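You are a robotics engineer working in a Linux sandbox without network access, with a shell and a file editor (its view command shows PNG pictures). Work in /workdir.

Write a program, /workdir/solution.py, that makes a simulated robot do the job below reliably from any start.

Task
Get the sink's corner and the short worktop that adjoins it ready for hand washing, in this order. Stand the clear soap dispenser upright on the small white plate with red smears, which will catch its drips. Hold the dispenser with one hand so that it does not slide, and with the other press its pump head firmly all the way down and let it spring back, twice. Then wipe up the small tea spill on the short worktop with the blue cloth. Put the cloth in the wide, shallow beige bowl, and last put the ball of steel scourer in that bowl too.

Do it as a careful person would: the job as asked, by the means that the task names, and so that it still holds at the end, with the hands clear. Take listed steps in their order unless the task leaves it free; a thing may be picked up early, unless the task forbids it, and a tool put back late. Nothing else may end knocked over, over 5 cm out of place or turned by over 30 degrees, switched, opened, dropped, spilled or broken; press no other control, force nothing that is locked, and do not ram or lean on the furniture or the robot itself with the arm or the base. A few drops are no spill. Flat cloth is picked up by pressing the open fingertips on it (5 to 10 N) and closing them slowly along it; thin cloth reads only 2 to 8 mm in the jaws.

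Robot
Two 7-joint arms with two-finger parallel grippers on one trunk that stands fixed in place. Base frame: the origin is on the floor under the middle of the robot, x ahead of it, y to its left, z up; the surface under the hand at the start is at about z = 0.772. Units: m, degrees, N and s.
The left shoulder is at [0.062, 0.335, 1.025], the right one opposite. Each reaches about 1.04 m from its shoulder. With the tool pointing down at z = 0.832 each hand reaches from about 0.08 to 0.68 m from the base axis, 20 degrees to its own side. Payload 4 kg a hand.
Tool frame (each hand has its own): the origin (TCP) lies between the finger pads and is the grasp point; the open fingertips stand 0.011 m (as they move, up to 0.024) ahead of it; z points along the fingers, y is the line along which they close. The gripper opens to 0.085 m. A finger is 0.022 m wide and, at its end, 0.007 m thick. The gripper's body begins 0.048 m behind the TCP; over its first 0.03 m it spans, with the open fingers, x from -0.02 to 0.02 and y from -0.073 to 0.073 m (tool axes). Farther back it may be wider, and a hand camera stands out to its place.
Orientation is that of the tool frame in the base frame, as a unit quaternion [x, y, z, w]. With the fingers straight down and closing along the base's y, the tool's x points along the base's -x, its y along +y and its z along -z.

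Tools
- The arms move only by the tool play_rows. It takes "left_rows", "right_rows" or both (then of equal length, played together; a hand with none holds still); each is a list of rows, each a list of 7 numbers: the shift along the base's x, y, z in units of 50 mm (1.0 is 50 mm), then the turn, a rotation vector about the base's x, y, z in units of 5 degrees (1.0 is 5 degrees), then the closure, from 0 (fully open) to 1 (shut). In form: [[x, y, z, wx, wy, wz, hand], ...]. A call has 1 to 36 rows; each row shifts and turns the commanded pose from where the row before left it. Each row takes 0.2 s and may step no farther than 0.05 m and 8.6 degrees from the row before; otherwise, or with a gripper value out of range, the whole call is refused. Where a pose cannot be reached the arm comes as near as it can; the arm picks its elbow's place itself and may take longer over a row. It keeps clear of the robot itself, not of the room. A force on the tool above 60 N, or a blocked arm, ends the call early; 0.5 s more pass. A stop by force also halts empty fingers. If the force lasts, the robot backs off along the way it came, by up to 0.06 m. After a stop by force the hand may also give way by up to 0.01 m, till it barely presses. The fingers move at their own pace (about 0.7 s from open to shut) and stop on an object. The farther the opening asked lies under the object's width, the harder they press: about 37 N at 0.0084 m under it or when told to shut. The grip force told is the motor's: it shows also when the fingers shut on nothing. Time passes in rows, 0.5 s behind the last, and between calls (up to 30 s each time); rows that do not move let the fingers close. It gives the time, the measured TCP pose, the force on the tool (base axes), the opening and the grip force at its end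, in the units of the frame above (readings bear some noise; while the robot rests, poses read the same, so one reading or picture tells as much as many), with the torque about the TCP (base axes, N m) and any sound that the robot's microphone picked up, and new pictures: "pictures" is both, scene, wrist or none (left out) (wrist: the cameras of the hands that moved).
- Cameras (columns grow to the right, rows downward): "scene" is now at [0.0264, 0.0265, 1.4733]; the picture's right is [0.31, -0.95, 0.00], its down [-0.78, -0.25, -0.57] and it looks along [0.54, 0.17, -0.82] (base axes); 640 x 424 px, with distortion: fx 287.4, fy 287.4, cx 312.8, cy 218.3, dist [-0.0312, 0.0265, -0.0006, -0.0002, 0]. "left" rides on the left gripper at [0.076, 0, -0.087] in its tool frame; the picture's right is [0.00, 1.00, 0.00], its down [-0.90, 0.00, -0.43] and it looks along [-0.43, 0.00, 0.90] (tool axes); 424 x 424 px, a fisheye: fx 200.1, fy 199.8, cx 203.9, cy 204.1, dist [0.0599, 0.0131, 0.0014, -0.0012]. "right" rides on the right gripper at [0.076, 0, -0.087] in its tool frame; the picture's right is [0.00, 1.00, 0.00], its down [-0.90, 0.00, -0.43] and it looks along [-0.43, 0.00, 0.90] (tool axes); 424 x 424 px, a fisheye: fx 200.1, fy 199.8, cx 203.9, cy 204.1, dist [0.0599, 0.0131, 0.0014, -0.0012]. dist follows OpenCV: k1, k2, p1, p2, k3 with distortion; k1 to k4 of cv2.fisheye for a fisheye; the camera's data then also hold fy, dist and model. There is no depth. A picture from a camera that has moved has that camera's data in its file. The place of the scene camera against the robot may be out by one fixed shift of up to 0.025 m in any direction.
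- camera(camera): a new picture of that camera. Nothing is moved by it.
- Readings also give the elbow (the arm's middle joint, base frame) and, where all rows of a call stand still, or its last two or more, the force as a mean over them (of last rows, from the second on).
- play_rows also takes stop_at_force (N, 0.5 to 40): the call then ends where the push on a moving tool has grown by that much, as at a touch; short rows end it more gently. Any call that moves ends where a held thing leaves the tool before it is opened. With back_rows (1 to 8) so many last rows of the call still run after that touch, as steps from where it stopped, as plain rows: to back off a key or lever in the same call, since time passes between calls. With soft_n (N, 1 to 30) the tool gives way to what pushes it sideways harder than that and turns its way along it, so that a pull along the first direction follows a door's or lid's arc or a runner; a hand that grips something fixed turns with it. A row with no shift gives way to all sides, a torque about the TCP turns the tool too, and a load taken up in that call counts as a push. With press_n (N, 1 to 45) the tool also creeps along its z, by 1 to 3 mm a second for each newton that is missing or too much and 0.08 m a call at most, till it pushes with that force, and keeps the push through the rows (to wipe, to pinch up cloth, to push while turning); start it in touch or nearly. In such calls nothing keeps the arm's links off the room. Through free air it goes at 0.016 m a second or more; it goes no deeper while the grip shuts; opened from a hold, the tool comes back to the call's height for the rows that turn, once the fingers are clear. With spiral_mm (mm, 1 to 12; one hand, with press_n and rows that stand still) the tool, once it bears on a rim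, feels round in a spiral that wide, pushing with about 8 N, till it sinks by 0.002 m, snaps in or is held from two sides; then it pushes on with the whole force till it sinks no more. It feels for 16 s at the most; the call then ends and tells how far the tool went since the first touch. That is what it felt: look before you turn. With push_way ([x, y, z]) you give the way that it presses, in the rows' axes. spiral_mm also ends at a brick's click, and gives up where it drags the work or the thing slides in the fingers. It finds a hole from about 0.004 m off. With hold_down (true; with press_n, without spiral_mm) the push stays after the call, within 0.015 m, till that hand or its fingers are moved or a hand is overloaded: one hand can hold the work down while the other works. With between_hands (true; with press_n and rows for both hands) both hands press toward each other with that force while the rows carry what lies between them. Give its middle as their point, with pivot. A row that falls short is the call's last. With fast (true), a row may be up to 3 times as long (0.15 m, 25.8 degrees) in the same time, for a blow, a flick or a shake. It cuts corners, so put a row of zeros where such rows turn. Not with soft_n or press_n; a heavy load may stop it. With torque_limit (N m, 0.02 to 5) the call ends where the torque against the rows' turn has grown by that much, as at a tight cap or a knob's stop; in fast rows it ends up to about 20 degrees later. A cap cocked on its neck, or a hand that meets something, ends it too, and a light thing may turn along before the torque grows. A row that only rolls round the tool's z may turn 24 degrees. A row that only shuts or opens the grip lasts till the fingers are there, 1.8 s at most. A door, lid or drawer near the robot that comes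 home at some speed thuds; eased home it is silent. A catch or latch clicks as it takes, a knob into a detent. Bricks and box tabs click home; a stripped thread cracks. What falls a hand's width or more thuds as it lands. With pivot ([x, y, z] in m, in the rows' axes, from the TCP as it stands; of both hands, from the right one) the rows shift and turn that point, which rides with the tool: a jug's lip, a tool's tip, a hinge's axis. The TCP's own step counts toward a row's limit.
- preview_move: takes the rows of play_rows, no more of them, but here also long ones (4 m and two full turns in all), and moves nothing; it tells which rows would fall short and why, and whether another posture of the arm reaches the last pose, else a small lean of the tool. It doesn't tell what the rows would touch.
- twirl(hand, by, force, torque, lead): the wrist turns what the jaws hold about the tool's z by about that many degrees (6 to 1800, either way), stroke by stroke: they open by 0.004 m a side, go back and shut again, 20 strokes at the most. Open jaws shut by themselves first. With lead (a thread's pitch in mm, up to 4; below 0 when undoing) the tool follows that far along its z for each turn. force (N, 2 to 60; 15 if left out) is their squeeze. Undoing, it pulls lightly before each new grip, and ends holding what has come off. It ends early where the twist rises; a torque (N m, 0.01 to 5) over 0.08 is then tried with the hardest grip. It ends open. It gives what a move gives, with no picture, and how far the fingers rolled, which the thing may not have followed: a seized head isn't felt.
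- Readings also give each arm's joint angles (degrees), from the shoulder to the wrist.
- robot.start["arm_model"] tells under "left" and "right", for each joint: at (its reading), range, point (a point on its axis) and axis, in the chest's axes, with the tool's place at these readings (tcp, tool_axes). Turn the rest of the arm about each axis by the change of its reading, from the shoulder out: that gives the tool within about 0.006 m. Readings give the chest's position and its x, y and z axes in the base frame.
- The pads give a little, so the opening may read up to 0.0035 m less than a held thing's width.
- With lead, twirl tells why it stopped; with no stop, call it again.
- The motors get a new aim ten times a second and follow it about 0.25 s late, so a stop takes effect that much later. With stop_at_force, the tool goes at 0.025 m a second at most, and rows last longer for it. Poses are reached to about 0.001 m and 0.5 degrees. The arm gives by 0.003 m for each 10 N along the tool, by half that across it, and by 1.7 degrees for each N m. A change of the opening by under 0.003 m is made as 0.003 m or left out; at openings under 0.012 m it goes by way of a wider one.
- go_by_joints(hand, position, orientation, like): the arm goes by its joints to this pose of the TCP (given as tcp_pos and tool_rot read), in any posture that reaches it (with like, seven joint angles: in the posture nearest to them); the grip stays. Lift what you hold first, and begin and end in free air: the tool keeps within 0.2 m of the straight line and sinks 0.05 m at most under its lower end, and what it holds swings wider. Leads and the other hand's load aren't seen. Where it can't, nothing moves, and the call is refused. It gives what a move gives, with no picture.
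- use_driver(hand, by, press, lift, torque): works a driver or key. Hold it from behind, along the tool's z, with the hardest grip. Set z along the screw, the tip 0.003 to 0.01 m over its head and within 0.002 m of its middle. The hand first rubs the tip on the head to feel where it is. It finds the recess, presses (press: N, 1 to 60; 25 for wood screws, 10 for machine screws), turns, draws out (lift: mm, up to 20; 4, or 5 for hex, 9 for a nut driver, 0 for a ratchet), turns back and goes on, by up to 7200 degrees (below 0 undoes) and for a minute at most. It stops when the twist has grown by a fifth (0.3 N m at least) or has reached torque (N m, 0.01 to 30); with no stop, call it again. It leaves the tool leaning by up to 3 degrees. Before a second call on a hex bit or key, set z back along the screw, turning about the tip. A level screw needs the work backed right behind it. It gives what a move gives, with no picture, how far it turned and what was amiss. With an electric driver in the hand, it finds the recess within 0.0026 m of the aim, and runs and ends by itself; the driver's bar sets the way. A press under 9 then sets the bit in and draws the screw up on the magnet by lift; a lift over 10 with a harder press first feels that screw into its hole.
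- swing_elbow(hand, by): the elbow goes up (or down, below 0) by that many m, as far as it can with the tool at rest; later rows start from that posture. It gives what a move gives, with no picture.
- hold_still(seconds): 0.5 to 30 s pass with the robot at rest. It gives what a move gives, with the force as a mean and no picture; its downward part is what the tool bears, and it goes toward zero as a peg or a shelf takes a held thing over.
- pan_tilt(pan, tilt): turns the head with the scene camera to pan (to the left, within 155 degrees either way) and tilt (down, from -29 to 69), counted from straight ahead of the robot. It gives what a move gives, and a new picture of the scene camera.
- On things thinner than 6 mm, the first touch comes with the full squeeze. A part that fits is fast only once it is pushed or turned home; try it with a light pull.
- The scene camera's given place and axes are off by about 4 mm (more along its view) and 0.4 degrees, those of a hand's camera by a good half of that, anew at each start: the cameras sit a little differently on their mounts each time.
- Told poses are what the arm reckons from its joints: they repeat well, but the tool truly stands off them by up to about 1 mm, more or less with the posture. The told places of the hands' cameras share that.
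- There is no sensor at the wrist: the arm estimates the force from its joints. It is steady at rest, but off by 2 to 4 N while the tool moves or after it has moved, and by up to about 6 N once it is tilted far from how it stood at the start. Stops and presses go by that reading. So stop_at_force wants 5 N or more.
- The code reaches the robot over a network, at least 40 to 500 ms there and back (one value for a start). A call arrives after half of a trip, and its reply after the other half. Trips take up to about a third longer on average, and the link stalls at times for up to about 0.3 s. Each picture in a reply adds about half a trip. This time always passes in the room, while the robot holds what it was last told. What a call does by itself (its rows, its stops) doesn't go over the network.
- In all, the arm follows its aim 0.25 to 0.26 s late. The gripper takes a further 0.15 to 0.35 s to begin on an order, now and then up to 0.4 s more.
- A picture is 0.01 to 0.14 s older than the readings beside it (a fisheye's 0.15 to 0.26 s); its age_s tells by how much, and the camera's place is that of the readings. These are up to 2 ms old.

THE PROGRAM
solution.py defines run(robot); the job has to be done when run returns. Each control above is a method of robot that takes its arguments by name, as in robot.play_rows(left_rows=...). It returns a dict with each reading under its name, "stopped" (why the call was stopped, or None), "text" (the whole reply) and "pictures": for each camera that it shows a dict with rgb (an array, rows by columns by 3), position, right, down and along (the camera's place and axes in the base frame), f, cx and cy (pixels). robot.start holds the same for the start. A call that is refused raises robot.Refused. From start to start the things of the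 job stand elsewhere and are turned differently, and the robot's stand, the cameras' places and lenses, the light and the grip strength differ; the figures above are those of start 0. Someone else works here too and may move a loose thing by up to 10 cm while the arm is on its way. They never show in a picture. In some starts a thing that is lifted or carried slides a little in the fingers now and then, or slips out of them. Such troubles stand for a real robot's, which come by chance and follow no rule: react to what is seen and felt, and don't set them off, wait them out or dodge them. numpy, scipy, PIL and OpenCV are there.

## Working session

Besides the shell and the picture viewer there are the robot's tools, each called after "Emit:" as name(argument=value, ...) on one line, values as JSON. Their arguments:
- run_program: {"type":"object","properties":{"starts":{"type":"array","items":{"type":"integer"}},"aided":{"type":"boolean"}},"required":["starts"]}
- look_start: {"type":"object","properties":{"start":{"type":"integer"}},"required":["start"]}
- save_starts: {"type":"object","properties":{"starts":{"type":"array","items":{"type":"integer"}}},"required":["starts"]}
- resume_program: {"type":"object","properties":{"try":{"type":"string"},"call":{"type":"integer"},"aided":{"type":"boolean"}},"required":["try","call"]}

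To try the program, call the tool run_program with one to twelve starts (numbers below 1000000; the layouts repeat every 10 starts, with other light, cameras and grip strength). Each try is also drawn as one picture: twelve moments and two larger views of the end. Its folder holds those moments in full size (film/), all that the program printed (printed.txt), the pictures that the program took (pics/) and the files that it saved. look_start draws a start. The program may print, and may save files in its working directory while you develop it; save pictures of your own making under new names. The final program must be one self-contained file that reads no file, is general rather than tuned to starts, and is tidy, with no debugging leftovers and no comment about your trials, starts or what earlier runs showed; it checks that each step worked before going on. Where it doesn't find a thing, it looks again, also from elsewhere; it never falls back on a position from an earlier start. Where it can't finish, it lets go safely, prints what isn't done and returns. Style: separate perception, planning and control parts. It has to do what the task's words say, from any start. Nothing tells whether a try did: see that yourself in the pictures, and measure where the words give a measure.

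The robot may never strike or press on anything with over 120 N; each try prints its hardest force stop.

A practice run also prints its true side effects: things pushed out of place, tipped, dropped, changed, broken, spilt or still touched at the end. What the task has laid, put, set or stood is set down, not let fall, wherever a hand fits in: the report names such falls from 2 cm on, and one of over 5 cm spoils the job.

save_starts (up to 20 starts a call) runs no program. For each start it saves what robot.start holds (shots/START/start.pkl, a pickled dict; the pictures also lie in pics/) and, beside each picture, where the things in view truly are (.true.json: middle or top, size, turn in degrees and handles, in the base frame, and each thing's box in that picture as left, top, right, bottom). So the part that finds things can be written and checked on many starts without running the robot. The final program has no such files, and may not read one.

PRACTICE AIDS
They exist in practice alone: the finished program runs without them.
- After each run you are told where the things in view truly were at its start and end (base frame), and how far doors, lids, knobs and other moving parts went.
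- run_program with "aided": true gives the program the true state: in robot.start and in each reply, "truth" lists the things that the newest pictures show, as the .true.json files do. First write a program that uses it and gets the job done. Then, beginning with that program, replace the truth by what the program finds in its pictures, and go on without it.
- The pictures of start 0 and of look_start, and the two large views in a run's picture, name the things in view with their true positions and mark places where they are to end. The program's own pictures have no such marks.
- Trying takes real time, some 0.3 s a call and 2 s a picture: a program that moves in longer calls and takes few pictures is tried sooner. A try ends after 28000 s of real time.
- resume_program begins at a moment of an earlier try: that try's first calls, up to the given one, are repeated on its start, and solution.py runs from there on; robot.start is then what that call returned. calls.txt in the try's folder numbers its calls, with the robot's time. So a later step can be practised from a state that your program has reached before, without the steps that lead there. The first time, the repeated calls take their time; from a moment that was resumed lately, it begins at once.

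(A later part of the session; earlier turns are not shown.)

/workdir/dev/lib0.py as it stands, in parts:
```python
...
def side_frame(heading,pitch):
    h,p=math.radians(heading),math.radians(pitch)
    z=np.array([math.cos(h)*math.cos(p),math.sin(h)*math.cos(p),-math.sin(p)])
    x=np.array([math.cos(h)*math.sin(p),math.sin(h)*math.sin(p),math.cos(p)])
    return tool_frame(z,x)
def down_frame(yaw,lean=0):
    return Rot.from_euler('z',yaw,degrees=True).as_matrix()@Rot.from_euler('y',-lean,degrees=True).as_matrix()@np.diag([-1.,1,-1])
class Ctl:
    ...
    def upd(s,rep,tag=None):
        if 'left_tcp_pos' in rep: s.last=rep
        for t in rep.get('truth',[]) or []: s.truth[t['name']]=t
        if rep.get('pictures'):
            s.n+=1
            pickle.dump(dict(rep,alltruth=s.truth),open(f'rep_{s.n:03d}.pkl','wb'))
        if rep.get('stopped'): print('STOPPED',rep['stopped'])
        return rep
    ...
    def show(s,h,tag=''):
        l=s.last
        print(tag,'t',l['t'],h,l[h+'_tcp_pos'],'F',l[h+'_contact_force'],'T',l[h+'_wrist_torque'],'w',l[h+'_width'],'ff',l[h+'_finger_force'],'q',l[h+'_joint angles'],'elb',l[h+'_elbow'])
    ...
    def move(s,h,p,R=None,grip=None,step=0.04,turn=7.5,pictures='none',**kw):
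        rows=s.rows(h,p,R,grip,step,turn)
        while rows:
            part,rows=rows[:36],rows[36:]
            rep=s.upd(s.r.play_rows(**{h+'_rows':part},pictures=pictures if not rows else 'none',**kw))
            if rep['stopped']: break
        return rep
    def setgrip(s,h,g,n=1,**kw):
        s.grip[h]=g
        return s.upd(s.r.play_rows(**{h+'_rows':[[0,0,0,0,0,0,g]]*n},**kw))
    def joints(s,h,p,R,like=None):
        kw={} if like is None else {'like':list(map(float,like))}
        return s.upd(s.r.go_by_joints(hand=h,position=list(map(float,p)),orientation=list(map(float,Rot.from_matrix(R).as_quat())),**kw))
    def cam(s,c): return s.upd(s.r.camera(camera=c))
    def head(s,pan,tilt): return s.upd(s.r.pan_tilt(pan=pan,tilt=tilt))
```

View /workdir/view/a.png

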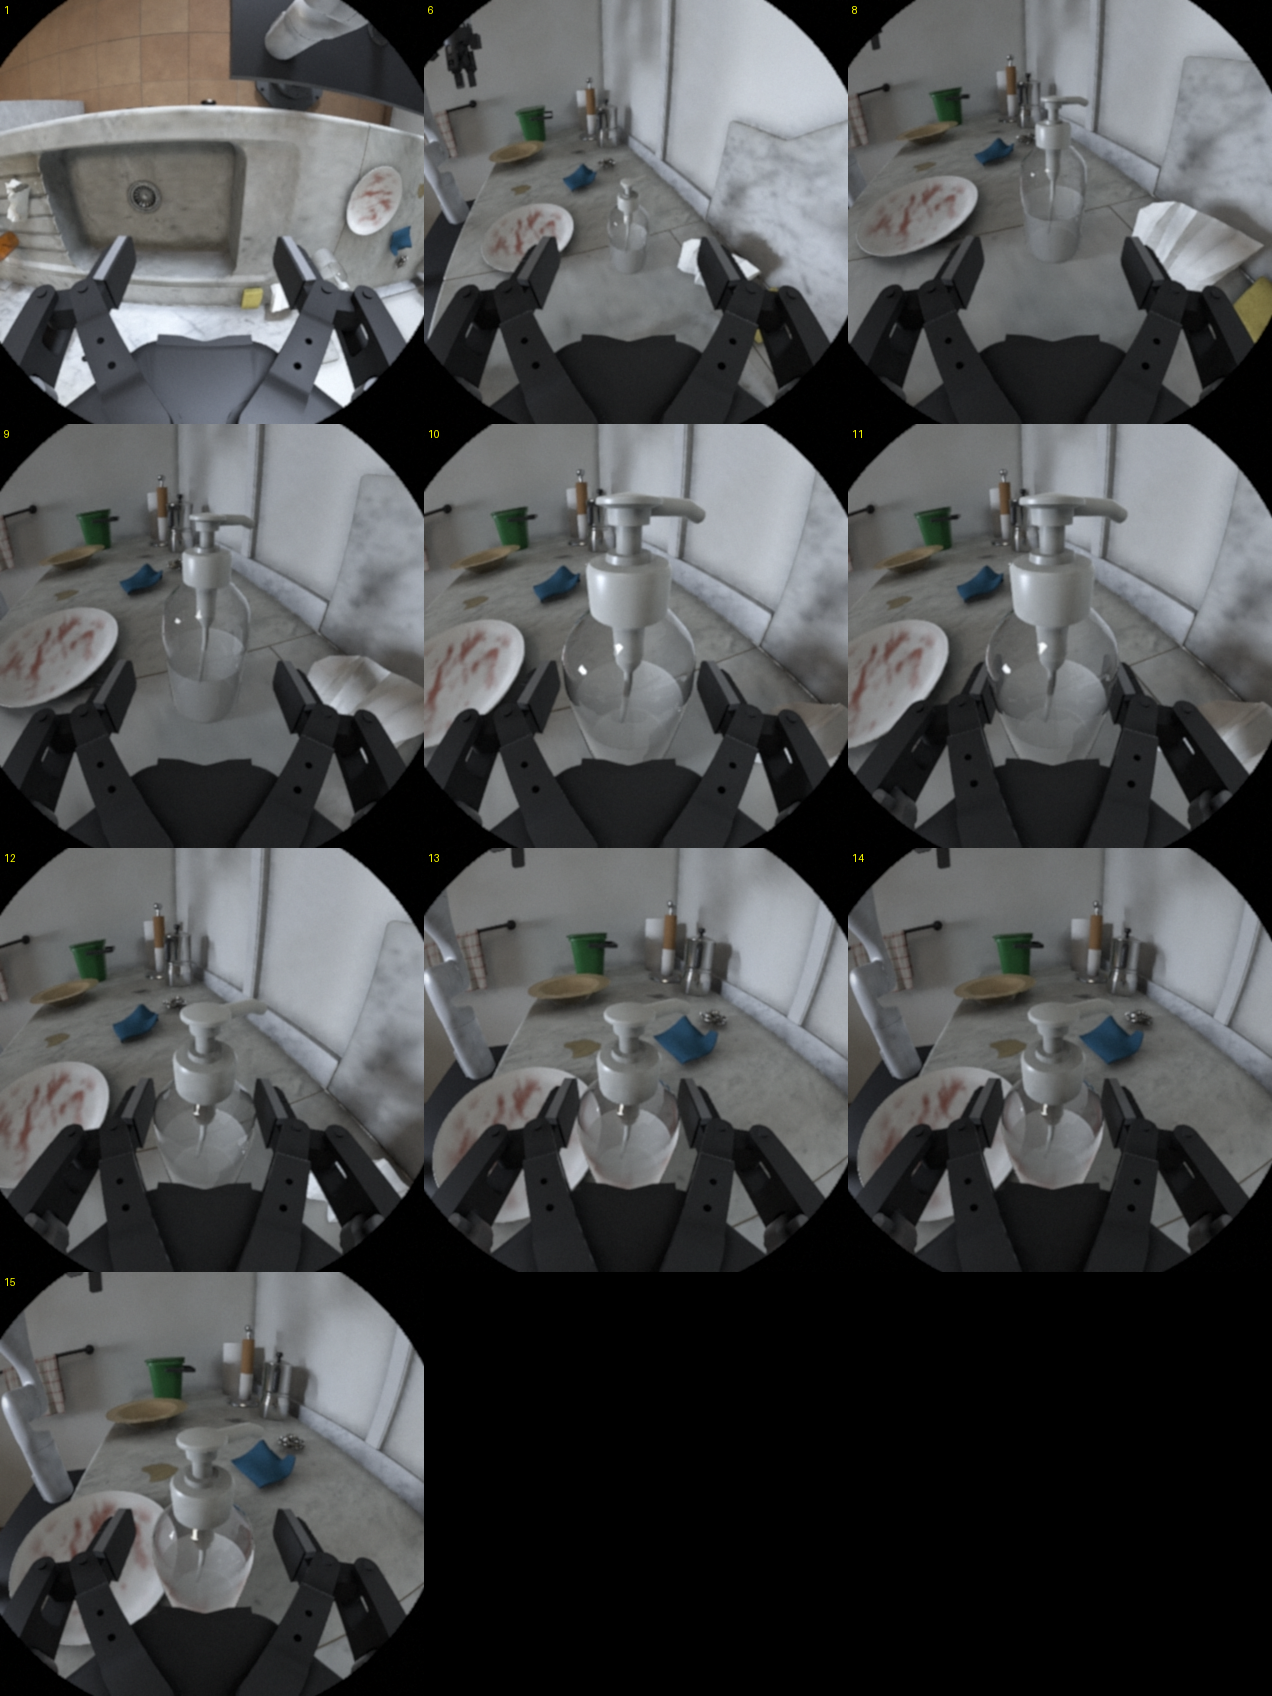

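View /workdir/view/b.png

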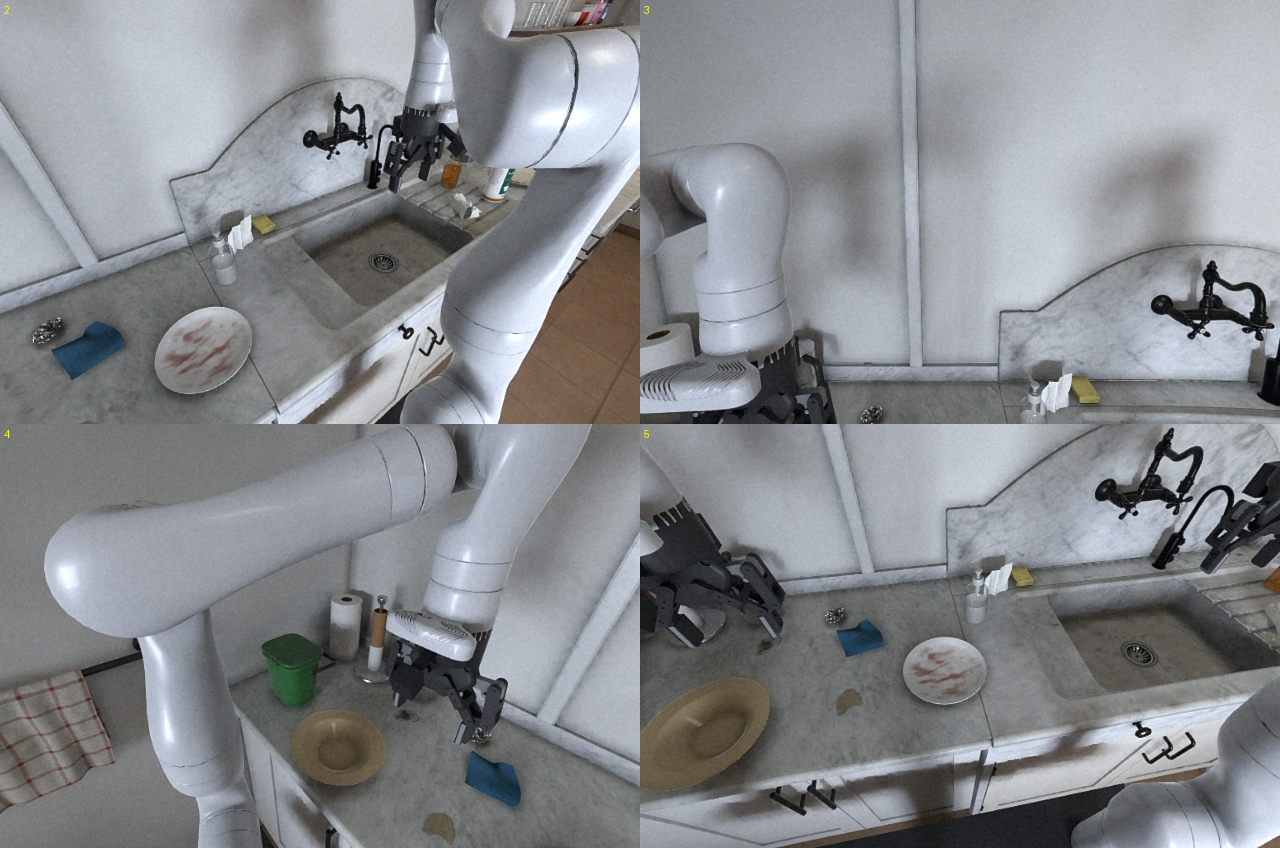

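```bash
cd /workdir; cat > dev/e2.py <<'E'
def run(robot):
    c=Ctl(robot)
    def tr(tag):
        t=c.truth['clear soap dispenser']; l=c.last
        print(tag,l['t'],l['right_tcp_pos'],l['right_width'],l['right_finger_force'],l['right_contact_force'],'|',t['centre'],t['tilt'],t['yaw'])
    c.head(-10,48)
    d=np.array(c.truth['clear soap dispenser']['centre'])
    R=side_frame(70,10)
    p=d-0.13*R[:,2]+[0,0,0.14]
    r=c.joints('right',p,R); c.show('right')
    r=c.cam('right')
    r=c.move('right',d-0.10*R[:,2],R,pictures='wrist'); c.show('right')
    d=np.array(c.truth['clear soap dispenser']['centre'])+[0,0,-0.01]
    for rep in range(2):
        r=c.move('right',d+0.005*R[:,2],R,pictures='wrist'); tr('at')
        r=c.setgrip('right',1.0); tr('grip')
        for k in range(1,5):
            c.move('right',d+0.005*R[:,2]+[0,0,0.01*k],R,step=0.005); tr('lift')
        c.cam('right'); tr('cam')
        c.upd(robot.hold_still(seconds=2)); tr('hold')
        c.move('right',d+[0,-0.03,0.04],R); tr('carry')
        c.move('right',d+[0,0.0,0.04],R); tr('carry')
        c.cam('right'); tr('cam')
        c.move('right',d+[0,0,-0.003],R,stop_at_force=6); tr('down')
        c.setgrip('right',0,pictures='wrist'); tr('open')
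        d=np.array(c.truth['clear soap dispenser']['centre'])+[0,0,-0.01]
E
cat dev/lib0.py dev/e2.py > solution.py
```

```text
(no output)
```

Emit:
run_program(starts=[0,1,2,6], aided=true)

```text
start 0: the program ran to its end; ended at 62 s after 30 calls; force stops 0; side effects: none; picture: runs/003_start0/film.png
truly, at the start (base frame, m): clear soap dispenser middle [0.627, -0.197, 0.972], turned 77.0 degrees; side plate middle [0.447, -0.08, 0.91], turned -90.0 degrees; soap pump middle [0.634, -0.195, 1.056], slid to -0.0 (shut 0.0, open 0.009); blue scouring cloth middle [0.594, 0.129, 0.912], its own corners [[0.539, 0.162, 0.901], [0.561, 0.072, 0.901], [0.639, 0.106, 0.931], [0.639, 0.192, 0.901]], 94% lying open; pasta bowl middle [0.37, 0.408, 0.922], turned -170.0 degrees; steel scourer middle [0.697, 0.202, 0.912], turned -26.0 degrees; cold tap middle [0.705, -0.764, 1.154], turned to 0.0 degrees (shut 0.0, open 90.0)
truly, at the end (base frame, m): clear soap dispenser middle [0.624, -0.203, 0.972], turned 77.0 degrees; side plate middle [0.447, -0.08, 0.91], turned -90.0 degrees; soap pump middle [0.632, -0.201, 1.056], slid to -0.0 (shut 0.0, open 0.009); blue scouring cloth middle [0.594, 0.129, 0.912], its own corners [[0.539, 0.162, 0.901], [0.561, 0.072, 0.901], [0.639, 0.106, 0.931], [0.639, 0.192, 0.901]], 94% lying open; pasta bowl middle [0.37, 0.408, 0.922], turned -170.0 degrees; steel scourer middle [0.697, 0.202, 0.912], turned -26.0 degrees; creased paper towel middle [0.729, -0.287, 0.932], its own corners [[0.725, -0.225, 0.9], [0.762, -0.316, 0.9], [0.781, -0.339, 0.961], [0.711, -0.247, 0.973]], 29% lying open; yellow sponge middle [0.782, -0.388, 0.911]
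truly, parts that move: soap pump slides from 0 (shut) to 9 (open) mm: -0 at the start, -0 to -0 on the way, -0 at the end; cold tap turns from 0 (shut) to 90 (open) degrees: 0 at the start, 0 to 0 on the way, 0 at the end; swivel spout turns from 0 (shut) to 80 (open) degrees: 0 at the start, 0 to 0 on the way, 0 at the end; hot tap turns from 0 (shut) to 90 (open) degrees: 0 at the start, 0 to 0 on the way, 0 at the end
0 [0.629, -0.1917, 0.9713] 0.0636 36.5 [-2.4, -0.9, -1.8] | [0.627, -0.196, 0.981] 0 77.0
lift 25.4 [0.6287, -0.1929, 0.9809] 0.0636 36.5 [-2.6, -0.9, -3.0] | [0.627, -0.197, 0.991] 1 77.0
lift 26.9 [0.6293, -0.1926, 0.9917] 0.0633 36.6 [-2.0, -1.8, -0.7] | [0.627, -0.196, 1.002] 0 77.0
lift 28.3 [0.6285, -0.1915, 1.0006] 0.0633 36.5 [-2.3, -1.4, -1.7] | [0.627, -0.195, 1.011] 0 78.0
cam 28.3 [0.6285, -0.1915, 1.0006] 0.0633 36.5 [-2.3, -1.4, -1.7] | [0.627, -0.196, 1.01] 0 78.0
hold 32.0 [0.6284, -0.1917, 1.0003] 0.0633 36.7 [-2.3, -1.4, -1.4] | [0.627, -0.195, 1.01] 0 78.0
carry 33.1 [0.6263, -0.227, 1.0027] 0.0633 36.4 [-2.1, -2.0, -0.9] | [0.625, -0.231, 1.013] 0 78.0
carry 34.3 [0.6274, -0.1981, 1.0015] 0.0633 35.6 [-2.8, -2.4, 0.1] | [0.625, -0.202, 1.012] 0 77.0
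cam 34.3 [0.6274, -0.1981, 1.0015] 0.0633 35.6 [-2.8, -2.4, 0.1] | [0.625, -0.201, 1.011] 0 77.0
STOPPED stopped in row 2 (right hand): the force on the tool changed by as much as was asked; the commanded pose now lies on the row's line, as far along as the tool got
down 38.1 [0.6273, -0.196, 0.9618] 0.0633 36.5 [-2.6, -2.5, 2.2] | [0.626, -0.2, 0.972] 1 77.0
open 39.7 [0.6273, -0.196, 0.9618] 0.0851 0.1 [-2.7, -2.2, 1.9] | [0.626, -0.2, 0.972] 0 77.0
at 41.1 [0.6275, -0.1959, 0.9609] 0.0851 0.0 [-2.3, -1.9, 2.4] | [0.626, -0.2, 0.972] 0 77.0
grip 43.6 [0.6274, -0.1961, 0.9609] 0.0636 36.6 [-2.2, -2.0, 2.3] | [0.626, -0.2, 0.972] 0 77.0
lift 45.1 [0.6277, -0.1952, 0.971] 0.0633 37.1 [-3.6, -2.7, -1.7] | [0.626, -0.199, 0.982] 0 77.0
lift 46.6 [0.6277, -0.1955, 0.9814] 0.0633 36.9 [-1.7, -0.7, -1.9] | [0.626, -0.199, 0.992] 0 77.0
lift 48.1 [0.6281, -0.1957, 0.9914] 0.0633 36.4 [-2.3, -1.6, -0.2] | [0.626, -0.199, 1.002] 0 77.0
lift 49.4 [0.6271, -0.1954, 1.0012] 0.0633 36.8 [-2.2, -1.6, -1.5] | [0.626, -0.198, 1.012] 0 77.0
cam 49.4 [0.6271, -0.1954, 1.0012] 0.0633 36.8 [-2.2, -1.6, -1.5] | [0.626, -0.199, 1.012] 0 77.0
hold 53.0 [0.6272, -0.1954, 1.001] 0.0633 36.6 [-2.2, -1.6, -1.5] | [0.626, -0.199, 1.012] 0 77.0
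carry 54.3 [0.626, -0.2286, 1.0019] 0.0633 37.2 [-2.1, -1.0, -1.0] | [0.625, -0.232, 1.013] 0 77.0
carry 55.5 [0.6264, -0.201, 1.0013] 0.0633 36.4 [-1.7, -1.5, -0.8] | [0.625, -0.204, 1.012] 0 77.0
cam 55.5 [0.6264, -0.201, 1.0013] 0.0633 36.4 [-1.7, -1.5, -0.8] | [0.624, -0.204, 1.013] 0 77.0
down 58.8 [0.6253, -0.2, 0.9608] 0.0633 36.5 [-2.1, -3.0, 3.8] | [0.624, -0.203, 0.972] 0 77.0
open 61.2 [0.6253, -0.2, 0.9607] 0.0851 0.1 [-2.1, -2.5, 1.9] | [0.624, -0.203, 0.972] 0 77.0

start 1: the program ran to its end; ended at 46 s after 30 calls; force stops 0; side effects: none; picture: runs/003_start1/film.png
truly, at the start (base frame, m): clear soap dispenser middle [0.511, -0.206, 0.972], turned 128.0 degrees; side plate middle [0.447, -0.03, 0.91], turned -90.0 degrees; soap pump middle [0.514, -0.199, 1.056], slid to -0.0 (shut 0.0, open 0.009); blue scouring cloth middle [0.594, 0.179, 0.912], its own corners [[0.539, 0.212, 0.901], [0.561, 0.122, 0.901], [0.639, 0.156, 0.931], [0.639, 0.242, 0.901]], 94% lying open; pasta bowl middle [0.336, 0.471, 0.922], turned 180.0 degrees; steel scourer middle [0.735, 0.08, 0.912], turned -45.0 degrees
truly, at the end (base frame, m): clear soap dispenser middle [0.509, -0.214, 0.972], turned 128.0 degrees; side plate middle [0.447, -0.03, 0.91], turned -90.0 degrees; soap pump middle [0.512, -0.207, 1.056], slid to -0.0 (shut 0.0, open 0.009); blue scouring cloth middle [0.594, 0.179, 0.912], its own corners [[0.539, 0.212, 0.901], [0.561, 0.122, 0.901], [0.639, 0.156, 0.931], [0.639, 0.242, 0.901]], 94% lying open; pasta bowl middle [0.336, 0.471, 0.922], turned 180.0 degrees; steel scourer middle [0.735, 0.08, 0.912], turned -45.0 degrees; creased paper towel middle [0.729, -0.237, 0.932], its own corners [[0.725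, -0.175, 0.9], [0.762, -0.266, 0.9], [0.781, -0.289, 0.961], [0.711, -0.197, 0.973]], 29% lying open; yellow sponge middle [0.782, -0.338, 0.911]
truly, parts that move: soap pump slides from 0 (shut) to 9 (open) mm: -0 at the start, -0 to -0 on the way, -0 at the end; hot tap turns from 0 (shut) to 90 (open) degrees: 0 at the start, 0 to 0 on the way, 0 at the end; swivel spout turns from 0 (shut) to 80 (open) degrees: 0 at the start, 0 to 0 on the way, 0 at the end
128.0
lift 13.9 [0.5134, -0.2015, 0.9711] 0.0636 31.8 [2.9, -0.5, -2.1] | [0.512, -0.206, 0.982] 0 128.0
lift 15.3 [0.5129, -0.2015, 0.9811] 0.0636 31.6 [2.3, 0.5, -1.4] | [0.511, -0.206, 0.992] 0 128.0
lift 16.7 [0.5129, -0.2014, 0.9914] 0.0636 31.9 [2.8, 1.1, -1.5] | [0.511, -0.206, 1.002] 0 127.0
lift 17.9 [0.5119, -0.2009, 1.0009] 0.0636 31.9 [2.6, 0.8, -1.5] | [0.511, -0.205, 1.012] 1 128.0
cam 17.9 [0.5119, -0.2009, 1.0009] 0.0636 31.9 [2.6, 0.8, -1.5] | [0.511, -0.206, 1.012] 1 128.0
hold 21.1 [0.5119, -0.2009, 1.0008] 0.0636 31.6 [2.9, 1.0, -1.5] | [0.511, -0.206, 1.012] 1 128.0
carry 22.1 [0.5115, -0.2373, 1.0018] 0.0636 31.4 [2.7, 1.3, -1.7] | [0.51, -0.242, 1.013] 0 128.0
carry 23.1 [0.5104, -0.2049, 1.0018] 0.0636 32.1 [2.1, 1.0, -0.5] | [0.509, -0.209, 1.013] 0 128.0
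cam 23.1 [0.5104, -0.2049, 1.0018] 0.0636 32.1 [2.1, 1.0, -0.5] | [0.509, -0.21, 1.013] 0 128.0
down 26.0 [0.5113, -0.2057, 0.9607] 0.0636 32.2 [3.2, 0.4, 3.2] | [0.51, -0.21, 0.972] 0 128.0
open 27.4 [0.5112, -0.2057, 0.9597] 0.0852 0.0 [2.5, 0.3, 1.4] | [0.51, -0.21, 0.972] 0 128.0
at 28.5 [0.5124, -0.2058, 0.9607] 0.0852 0.0 [2.8, 0.1, 0.8] | [0.51, -0.21, 0.972] 0 128.0
grip 30.7 [0.5123, -0.2059, 0.9608] 0.0636 31.4 [2.3, -0.2, 0.8] | [0.511, -0.21, 0.972] 0 128.0
lift 32.1 [0.5114, -0.2051, 0.9716] 0.0636 31.5 [2.6, 0.5, -1.7] | [0.51, -0.209, 0.982] 1 128.0
lift 33.3 [0.5117, -0.205, 0.9806] 0.0636 31.3 [2.9, 0.5, -1.7] | [0.51, -0.209, 0.992] 1 128.0
lift 34.7 [0.5115, -0.2053, 0.9911] 0.0636 32.2 [3.3, -0.1, -1.8] | [0.51, -0.21, 1.002] 0 128.0
lift 36.0 [0.5116, -0.2053, 1.0008] 0.0636 31.3 [2.2, 0.7, -1.6] | [0.51, -0.21, 1.012] 0 128.0
cam 36.0 [0.5116, -0.2053, 1.0008] 0.0636 31.3 [2.2, 0.7, -1.6] | [0.51, -0.21, 1.012] 0 128.0
hold 39.2 [0.5116, -0.2052, 1.0006] 0.0636 31.6 [2.2, 0.6, -1.6] | [0.51, -0.21, 1.012] 0 128.0
carry 40.2 [0.5098, -0.2405, 1.0023] 0.0636 31.9 [1.2, 0.3, -1.7] | [0.508, -0.245, 1.013] 0 128.0
carry 41.2 [0.5101, -0.2101, 1.0017] 0.0636 31.7 [2.0, 0.9, -1.4] | [0.509, -0.214, 1.013] 0 127.0
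cam 41.2 [0.5101, -0.2101, 1.0017] 0.0636 31.7 [2.0, 0.9, -1.4] | [0.508, -0.214, 1.013] 0 127.0
STOPPED stopped in row 2 (right hand): the force on the tool changed by as much as was asked; the commanded pose now lies on the row's line, as far along as the tool got
down 44.8 [0.5105, -0.2094, 0.9608] 0.0636 31.3 [3.1, 1.6, 1.7] | [0.509, -0.214, 0.972] 0 128.0
open 46.2 [0.5105, -0.2094, 0.9608] 0.0852 0.1 [2.7, 1.7, 1.3] | [0.509, -0.214, 0.972] 0 128.0

start 2: the program ran to its end; ended at 50 s after 30 calls; force stops 0; side effects: none; picture: runs/003_start2/film.png
truly, at the start (base frame, m): clear soap dispenser middle [0.658, -0.276, 0.972], turned 113.0 degrees; side plate middle [0.447, -0.08, 0.91], turned -90.0 degrees; soap pump middle [0.663, -0.27, 1.056], slid to -0.0 (shut 0.0, open 0.009); blue scouring cloth middle [0.594, 0.129, 0.912], its own corners [[0.539, 0.162, 0.901], [0.561, 0.072, 0.901], [0.639, 0.106, 0.931], [0.639, 0.192, 0.901]], 94% lying open; pasta bowl middle [0.374, 0.413, 0.922], turned -46.0 degrees; steel scourer middle [0.775, 0.059, 0.912], turned -130.0 degrees; cold tap middle [0.705, -0.764, 1.154], turned to 0.0 degrees (shut 0.0, open 90.0)
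truly, at the end (base frame, m): clear soap dispenser middle [0.656, -0.282, 0.972], turned 113.0 degrees; side plate middle [0.447, -0.08, 0.91], turned -90.0 degrees; soap pump middle [0.661, -0.276, 1.056], slid to -0.0 (shut 0.0, open 0.009); blue scouring cloth middle [0.594, 0.129, 0.912], its own corners [[0.539, 0.162, 0.901], [0.561, 0.072, 0.901], [0.639, 0.106, 0.931], [0.639, 0.192, 0.901]], 94% lying open; pasta bowl middle [0.374, 0.413, 0.922], turned -46.0 degrees; steel scourer middle [0.775, 0.059, 0.912], turned -130.0 degrees; creased paper towel middle [0.729, -0.287, 0.932], its own corners [[0.725, -0.225, 0.9], [0.762, -0.316, 0.9], [0.781, -0.339, 0.961], [0.711, -0.247, 0.973]], 29% lying open; yellow sponge middle [0.782, -0.388, 0.911]; hot tap middle [0.705, -0.623, 1.15], turned to 0.0 degrees (shut 0.0, open 90.0)
truly, parts that move: soap pump slides from 0 (shut) to 9 (open) mm: -0 at the start, -0 to -0 on the way, -0 at the end; cold tap turns from 0 (shut) to 90 (open) degrees: 0 at the start, 0 to 0 on the way, 0 at the end; swivel spout turns from 0 (shut) to 80 (open) degrees: 0 at the start, 0 to 0 on the way, 0 at the end; hot tap turns from 0 (shut) to 90 (open) degrees: 0 at the start, 0 to 0 on the way, 0 at the end
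276, 0.972] 0 113.0
grip 21.2 [0.6598, -0.2716, 0.9615] 0.0633 35.3 [-2.1, -2.3, -4.1] | [0.658, -0.275, 0.972] 0 113.0
lift 22.2 [0.6598, -0.2711, 0.9712] 0.0633 35.9 [-4.5, -0.6, -5.9] | [0.658, -0.275, 0.981] 0 113.0
lift 23.2 [0.6596, -0.2711, 0.9815] 0.0633 35.3 [-4.2, -1.3, -7.2] | [0.658, -0.275, 0.992] 0 114.0
lift 24.3 [0.6596, -0.2722, 0.9907] 0.0633 35.7 [-3.9, -0.5, -6.9] | [0.658, -0.276, 1.001] 0 113.0
lift 25.5 [0.6598, -0.2708, 1.0012] 0.0633 35.7 [-4.0, 0.5, -6.8] | [0.658, -0.275, 1.011] 0 113.0
cam 25.5 [0.6598, -0.2708, 1.0012] 0.0633 35.7 [-4.0, 0.5, -6.8] | [0.658, -0.275, 1.011] 0 113.0
hold 28.4 [0.6598, -0.2708, 1.001] 0.0633 35.0 [-3.9, 0.5, -6.9] | [0.658, -0.275, 1.011] 0 113.0
carry 29.3 [0.6576, -0.306, 1.0019] 0.0633 35.7 [-1.5, 0.6, -6.2] | [0.656, -0.31, 1.012] 0 113.0
carry 30.1 [0.6575, -0.2758, 1.0021] 0.0633 35.5 [-2.7, -0.9, -4.9] | [0.656, -0.28, 1.012] 0 113.0
cam 30.1 [0.6575, -0.2758, 1.0021] 0.0633 35.5 [-2.7, -0.9, -4.9] | [0.656, -0.279, 1.012] 0 113.0
down 32.6 [0.6588, -0.2754, 0.9615] 0.0633 35.8 [-3.4, -1.9, -1.1] | [0.657, -0.279, 0.972] 0 113.0
open 34.5 [0.6589, -0.2754, 0.9615] 0.0852 0.0 [-2.9, -1.6, -4.7] | [0.657, -0.279, 0.972] 0 113.0
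at 35.4 [0.6588, -0.2751, 0.9583] 0.0852 0.0 [-2.4, -0.8, -4.8] | [0.657, -0.279, 0.972] 0 113.0
grip 37.2 [0.6585, -0.2753, 0.9587] 0.0633 35.6 [-2.3, -0.8, -4.8] | [0.657, -0.279, 0.972] 0 114.0
lift 38.4 [0.6594, -0.2742, 0.971] 0.0633 35.5 [-2.8, -0.7, -6.9] | [0.658, -0.278, 0.984] 0 113.0
lift 39.6 [0.6583, -0.2748, 0.9812] 0.0633 35.9 [-2.7, -0.4, -6.9] | [0.657, -0.279, 0.994] 0 113.0
lift 40.7 [0.6586, -0.2738, 0.9904] 0.0633 35.6 [-2.9, -0.4, -6.7] | [0.657, -0.277, 1.004] 0 114.0
lift 41.9 [0.6585, -0.2748, 1.0022] 0.0633 35.1 [-2.8, 0.1, -6.4] | [0.657, -0.278, 1.015] 0 113.0
cam 41.9 [0.6585, -0.2748, 1.0022] 0.0633 35.1 [-2.8, 0.1, -6.4] | [0.657, -0.278, 1.015] 0 113.0
hold 44.7 [0.6586, -0.2747, 1.002] 0.0633 35.1 [-2.8, 0.1, -6.4] | [0.657, -0.278, 1.015] 0 113.0
carry 45.6 [0.6573, -0.309, 1.0019] 0.0633 35.2 [-2.9, 1.0, -8.7] | [0.656, -0.312, 1.015] 0 113.0
carry 46.4 [0.6562, -0.2794, 1.0021] 0.0633 35.5 [-3.4, -1.4, -5.6] | [0.654, -0.283, 1.015] 0 113.0
cam 46.4 [0.6562, -0.2794, 1.0021] 0.0633 35.5 [-3.4, -1.4, -5.6] | [0.654, -0.283, 1.015] 0 113.0
down 49.0 [0.6573, -0.2783, 0.9588] 0.0633 35.2 [-2.5, -1.1, -5.9] | [0.656, -0.282, 0.972] 0 113.0
open 50.2 [0.6573, -0.2783, 0.9589] 0.0852 0.2 [-3.4, -1.0, -4.3] | [0.656, -0.282, 0.972] 0 113.0

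start 6: the program ran to its end; ended at 41 s after 30 calls; force stops 0; side effects: none; picture: runs/003_start6/film.png
truly, at the start (base frame, m): clear soap dispenser middle [0.428, -0.216, 0.972], turned -81.0 degrees; side plate middle [0.447, -0.03, 0.91], turned -90.0 degrees; soap pump middle [0.422, -0.221, 1.056], slid to -0.0 (shut 0.0, open 0.009); blue scouring cloth middle [0.594, 0.179, 0.912], its own corners [[0.539, 0.212, 0.901], [0.561, 0.122, 0.901], [0.639, 0.156, 0.931], [0.639, 0.242, 0.901]], 94% lying open; pasta bowl middle [0.351, 0.397, 0.922], turned -14.0 degrees; steel scourer middle [0.705, 0.065, 0.912], turned 34.0 degrees
truly, at the end (base frame, m): clear soap dispenser middle [0.427, -0.225, 0.972], turned -83.0 degrees; side plate middle [0.447, -0.03, 0.91], turned -90.0 degrees; soap pump middle [0.42, -0.229, 1.056], slid to -0.0 (shut 0.0, open 0.009); blue scouring cloth middle [0.594, 0.179, 0.912], its own corners [[0.539, 0.212, 0.901], [0.561, 0.122, 0.901], [0.639, 0.156, 0.931], [0.639, 0.242, 0.901]], 94% lying open; pasta bowl middle [0.351, 0.397, 0.922], turned -14.0 degrees; steel scourer middle [0.705, 0.065, 0.912], turned 34.0 degrees; creased paper towel middle [0.729, -0.237, 0.932], its own corners [[0.725, -0.175, 0.9], [0.762, -0.266, 0.9], [0.781, -0.289, 0.961], [0.711, -0.197, 0.973]], 29% lying open; yellow sponge middle [0.782, -0.338, 0.911]
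truly, parts that move: soap pump slides from 0 (shut) to 9 (open) mm: -0 at the start, -0 to -0 on the way, -0 at the end; hot tap turns from 0 (shut) to 90 (open) degrees: 0 at the start, 0 to 0 on the way, 0 at the end; swivel spout turns from 0 (shut) to 80 (open) degrees: 0 at the start, 0 to 0 on the way, 0 at the end
0.992] 0 -82.0
lift 14.6 [0.4291, -0.2119, 0.9912] 0.0631 31.3 [-0.1, -2.4, -0.7] | [0.428, -0.216, 1.002] 0 -82.0
lift 15.6 [0.4301, -0.211, 1.0013] 0.0631 31.9 [1.8, -2.9, -1.0] | [0.429, -0.215, 1.012] 0 -82.0
cam 15.6 [0.4301, -0.211, 1.0013] 0.0631 31.9 [1.8, -2.9, -1.0] | [0.429, -0.215, 1.012] 0 -82.0
hold 18.4 [0.4302, -0.211, 1.0011] 0.0631 32.0 [1.8, -2.8, -1.0] | [0.429, -0.215, 1.012] 0 -82.0
carry 19.2 [0.4273, -0.2464, 1.0022] 0.0631 31.2 [1.6, -1.3, 0.2] | [0.426, -0.251, 1.013] 0 -82.0
carry 20.0 [0.4288, -0.2157, 1.0016] 0.0631 31.9 [0.3, -2.5, -0.2] | [0.428, -0.22, 1.012] 0 -81.0
cam 20.0 [0.4288, -0.2157, 1.0016] 0.0631 31.9 [0.3, -2.5, -0.2] | [0.428, -0.22, 1.012] 0 -81.0
STOPPED stopped in row 2 (right hand): the force on the tool changed by as much as was asked; the commanded pose now lies on the row's line, as far along as the tool got
down 23.0 [0.4281, -0.2156, 0.9612] 0.0631 31.7 [0.0, -2.0, 1.1] | [0.427, -0.22, 0.972] 0 -81.0
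open 24.4 [0.428, -0.2156, 0.9612] 0.0851 0.1 [-0.9, -2.4, 1.2] | [0.427, -0.22, 0.972] 0 -82.0
at 25.2 [0.429, -0.2155, 0.961] 0.0851 0.0 [0.9, -0.9, 2.6] | [0.427, -0.22, 0.972] 0 -82.0
grip 27.1 [0.429, -0.2156, 0.9611] 0.0631 31.7 [0.1, -0.7, 2.5] | [0.428, -0.22, 0.972] 0 -83.0
lift 28.2 [0.4281, -0.2157, 0.9711] 0.0631 31.4 [-0.3, -3.6, -0.4] | [0.427, -0.22, 0.982] 0 -83.0
lift 29.4 [0.4288, -0.2146, 0.981] 0.0631 31.6 [0.3, -2.0, 0.0] | [0.428, -0.219, 0.992] 0 -83.0
lift 30.6 [0.4295, -0.2158, 0.991] 0.0631 31.7 [1.7, -2.2, -0.8] | [0.428, -0.22, 1.002] 0 -83.0
lift 32.0 [0.4284, -0.2156, 1.0011] 0.0631 31.0 [1.6, -2.2, -0.5] | [0.428, -0.22, 1.011] 1 -83.0
cam 32.0 [0.4284, -0.2156, 1.0011] 0.0631 31.0 [1.6, -2.2, -0.5] | [0.428, -0.22, 1.011] 1 -83.0
hold 34.7 [0.4284, -0.2156, 1.001] 0.0631 32.0 [1.5, -2.3, -0.5] | [0.428, -0.22, 1.011] 1 -83.0
carry 35.5 [0.4269, -0.2508, 1.0021] 0.0631 31.7 [1.2, -1.4, -1.1] | [0.426, -0.255, 1.012] 0 -83.0
carry 36.3 [0.4262, -0.2191, 1.0019] 0.0631 31.4 [0.7, -3.2, 0.2] | [0.425, -0.223, 1.012] 0 -83.0
cam 36.3 [0.4262, -0.2191, 1.0019] 0.0631 31.4 [0.7, -3.2, 0.2] | [0.425, -0.223, 1.012] 0 -83.0
STOPPED stopped in row 2 (right hand): the force on the tool changed by as much as was asked; the commanded pose now lies on the row's line, as far along as the tool got
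down 39.1 [0.4276, -0.2197, 0.9612] 0.0631 31.7 [1.0, -2.8, 2.1] | [0.427, -0.224, 0.972] 0 -83.0
open 40.7 [0.4274, -0.2204, 0.9614] 0.0851 0.1 [0.1, -3.2, 2.0] | [0.427, -0.225, 0.972] 0 -83.0
```

```bash
cd /workdir; cat > dev/e3.py <<'E'
def run(robot):
    c=Ctl(robot)
    def tr(tag,h='right'):
        t=c.truth['clear soap dispenser']; l=c.last
        print(tag,l['t'],l[h+'_tcp_pos'],l[h+'_width'],l[h+'_contact_force'],'|',t['centre'],t['tilt'],t['yaw'],c.truth['soap pump']['now'],c.truth['soap pump']['handles'], l['text'].split('\n')[-1][:150] if 'head pan' not in l['text'].split('\n')[-1] else '')
    c.head(-5,50)
    d=np.array(c.truth['clear soap dispenser']['centre'])
    R=side_frame(70,10)
    p=d-0.13*R[:,2]+[0,0,0.14]
    r=c.joints('right',p,R); c.show('right')
    r=c.move('right',d-0.10*R[:,2],R,pictures='wrist'); c.show('right')
    d=np.array(c.truth['clear soap dispenser']['centre'])+[0,0,-0.01]
    r=c.move('right',d+0.005*R[:,2],R,pictures='wrist'); tr('at')
    r=c.setgrip('right',1.0); tr('grip')
    c.move('right',d+0.005*R[:,2]+[0,0,0.04],R,step=0.008,pictures='wrist'); tr('lift')
    pl=np.array(c.truth['side plate']['centre'])
    R2=side_frame(80,10)
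    g=np.array([pl[0],pl[1],d[2]])+0.005*R2[:,2]
    r=c.move('right',g+[0,0,0.04],R2,pictures='wrist',step=0.02); tr('over')
    r=c.move('right',g+[0,0,-0.005],R2,pictures='both',stop_at_force=6); tr('down')
    c.setgrip('right',0.0,pictures='wrist'); tr('open')
    c.setgrip('right',1.0,pictures='wrist'); tr('shut')
    h=np.array(c.truth['soap pump']['handles'][0])
    RL=down_frame(-30,10)
    rows=c.rows('left',h+[0,0,0.1],RL,grip=1.0,step=0.5,turn=90)
    pv=robot.preview_move(left_rows=rows); print(pv)
    pv=robot.preview_move(left_rows=[[10,-5,0,0,0,0,1]]); print(pv)
    c.move('left',h+[0,0,0.1],RL,grip=1.0,pictures='both'); c.show('left')
    c.move('left',h+[0,0,0.035],RL,pictures='both'); tr('above','left')
    for k in range(14):
        c.upd(robot.play_rows(left_rows=[[0,0,-0.04,0,0,0,1]])); c.cam('right'); tr('press','left')
        if c.last['left_contact_force'][2]>42: break
    c.cam('scene')
    c.move('left',h+[0,0,0.04],RL,step=0.005); c.cam('right'); tr('up','left')
    c.move('left',h+[0,0,0.01],RL,stop_at_force=5); c.cam('right'); tr('touch','left')
    r=c.upd(robot.play_rows(left_rows=[[0,0,0,0,0,0,1]]*8,press_n=30,push_way=[0,0,-1])); c.cam('right'); tr('press_n','left'); print(r['text'])
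    c.move('left',h+[0,0,0.05],RL,step=0.005); c.cam('right'); tr('up','left')
    c.move('left',h+[-0.05,0.2,0.15],down_frame(0),pictures='both')
    c.setgrip('right',0.0,pictures='wrist'); tr('open')
    c.move('right',g-0.1*R2[:,2],R2,pictures='both'); tr('back')
E
cat dev/lib0.py dev/e3.py > solution.py
```

```text
(no output)
```

Emit:
run_program(starts=[1], aided=true)

```text
start 1: the program ran to its end; ended at 63 s after 54 calls; force stops 0; side effects: none; picture: runs/004_start1/film.png
truly, at the start (base frame, m): clear soap dispenser middle [0.511, -0.206, 0.972], turned 128.0 degrees; side plate middle [0.447, -0.03, 0.91], turned -90.0 degrees; soap pump middle [0.514, -0.199, 1.056], slid to -0.0 (shut 0.0, open 0.009); blue scouring cloth middle [0.594, 0.179, 0.912], its own corners [[0.539, 0.212, 0.901], [0.561, 0.122, 0.901], [0.639, 0.156, 0.931], [0.639, 0.242, 0.901]], 94% lying open; pasta bowl middle [0.336, 0.471, 0.922], turned 180.0 degrees; steel scourer middle [0.735, 0.08, 0.912], turned -45.0 degrees
truly, at the end (base frame, m): clear soap dispenser middle [0.447, -0.03, 0.978], turned 138.0 degrees; side plate middle [0.448, -0.03, 0.91], turned -90.0 degrees; soap pump middle [0.449, -0.023, 1.062], slid to -0.0 (shut 0.0, open 0.009); blue scouring cloth middle [0.594, 0.179, 0.912], its own corners [[0.539, 0.212, 0.901], [0.561, 0.122, 0.901], [0.639, 0.156, 0.931], [0.639, 0.242, 0.901]], 94% lying open; pasta bowl middle [0.336, 0.471, 0.922], turned 180.0 degrees; steel scourer middle [0.735, 0.08, 0.912], turned -45.0 degrees; creased paper towel middle [0.729, -0.237, 0.932], its own corners [[0.725, -0.175, 0.9], [0.762, -0.266, 0.9], [0.781, -0.289, 0.961], [0.711, -0.197, 0.973]], 29% lying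 open; yellow sponge middle [0.782, -0.338, 0.911]
truly, parts that move: soap pump slides from 0 (shut) to 9 (open) mm: -0 at the start, -0 to 9 on the way, -0 at the end; hot tap turns from 0 (shut) to 90 (open) degrees: 0 at the start, 0 to 0 on the way, 0 at the end; swivel spout turns from 0 (shut) to 80 (open) degrees: 0 at the start, 0 to 0 on the way, 0 at the end
447, -0.03, 0.978] 0 138.0 0.0051 [[0.447, -0.03, 1.063]] 
press 43.1 [0.4467, -0.0306, 1.0866] 0.0 [0.2, -1.4, 7.9] | [0.447, -0.03, 0.978] 0 138.0 0.0062 [[0.447, -0.03, 1.062]] 
press 44.6 [0.4465, -0.0307, 1.0853] 0.0 [0.7, -0.8, 8.9] | [0.447, -0.03, 0.978] 0 138.0 0.0077 [[0.447, -0.03, 1.06]] 
press 46.0 [0.4466, -0.0305, 1.0842] 0.0 [-0.9, -0.9, 10.8] | [0.447, -0.03, 0.978] 0 138.0 0.0088 [[0.447, -0.03, 1.059]] 
press 47.4 [0.4466, -0.0306, 1.0839] 0.0 [-1.3, -1.0, 13.3] | [0.447, -0.03, 0.978] 0 138.0 0.009 [[0.447, -0.03, 1.059]] 
up 49.9 [0.4469, -0.0299, 1.0992] 0.0 [0.2, -0.9, -1.8] | [0.447, -0.03, 0.978] 0 138.0 -0.0 [[0.447, -0.03, 1.068]] 
STOPPED stopped in row 1 (left hand): the force on the tool changed by as much as was asked; the commanded pose now lies on the row's line, as far along as the tool got
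touch 51.9 [0.4466, -0.0302, 1.0929] 0.0 [-0.9, -0.3, 2.5] | [0.447, -0.03, 0.978] 0 138.0 0.0003 [[0.447, -0.03, 1.068]] stopped in row 1 (left hand): the force on the tool changed by as much as was asked; the commanded pose now lies on the row's line, as far along as th
press_n 54.8 [0.4471, -0.0302, 1.0835] 0.0 [-4.7, 0.5, 30.5] | [0.447, -0.03, 0.978] 0 138.0 0.009 [[0.447, -0.03, 1.059]] 
t: 54.8
left_tcp_pos: [0.4471, -0.0302, 1.0835]
left_tool_rot: [0.259, 0.962, -0.026, 0.089]
left_contact_force: [-4.7, 0.5, 30.5]
left_mean force: [-3.35, 0.18, 20.93]
left_wrist_torque: [0.54, 0.34, 0.08]
left_width: 0.0
left_finger_force: 22.3
left_joint angles: [61.2, 23.2, 27.1, 73.2, -9.6, 75.4, 174.7]
left_elbow: [0.1459, 0.1858, 1.4112]
right_tcp_pos: [0.4477, -0.0256, 0.9679]
right_tool_rot: [0.587, 0.492, 0.492, -0.414]
right_contact_force: [5.9, 0.0, 2.3]
right_mean force: [4.83, 0.49, 2.43]
right_wrist_torque: [0.03, 0.41, 0.44]
right_width: 0.0636
right_finger_force: 31.5
right_joint angles: [-22.9, 49.2, -32.8, 127.4, -96.1, 55.0, 174.6]
right_elbow: [0.3492, -0.4589, 1.302]
left joints allow a turn about the tool's z of: [0.0, -360.0]
chest position: [-0.0005, 0.0001, 1.0249]
chest axes: [[1.0, 0.0, 0.0005], [0.0, 1.0, -0.0001], [-0.0005, 0.0001, 1.0]]
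head pan, tilt: [-5.0, 49.9]
up 57.3 [0.4477, -0.0303, 1.0985] 0.0 [0.8, -2.2, -0.7] | [0.447, -0.03, 0.978] 0 138.0 -0.0 [[0.447, -0.03, 1.068]] 
open 61.4 [0.4475, -0.0255, 0.968] 0.0852 [2.9, 0.3, 2.8] | [0.447, -0.03, 0.978] 0 138.0 -0.0 [[0.447, -0.03, 1.068]] 
back 62.9 [0.4304, -0.122, 0.9784] 0.0852 [2.9, 0.9, 0.5] | [0.447, -0.03, 0.978] 0 138.0 -0.0 [[0.447, -0.03, 1.068]]
```

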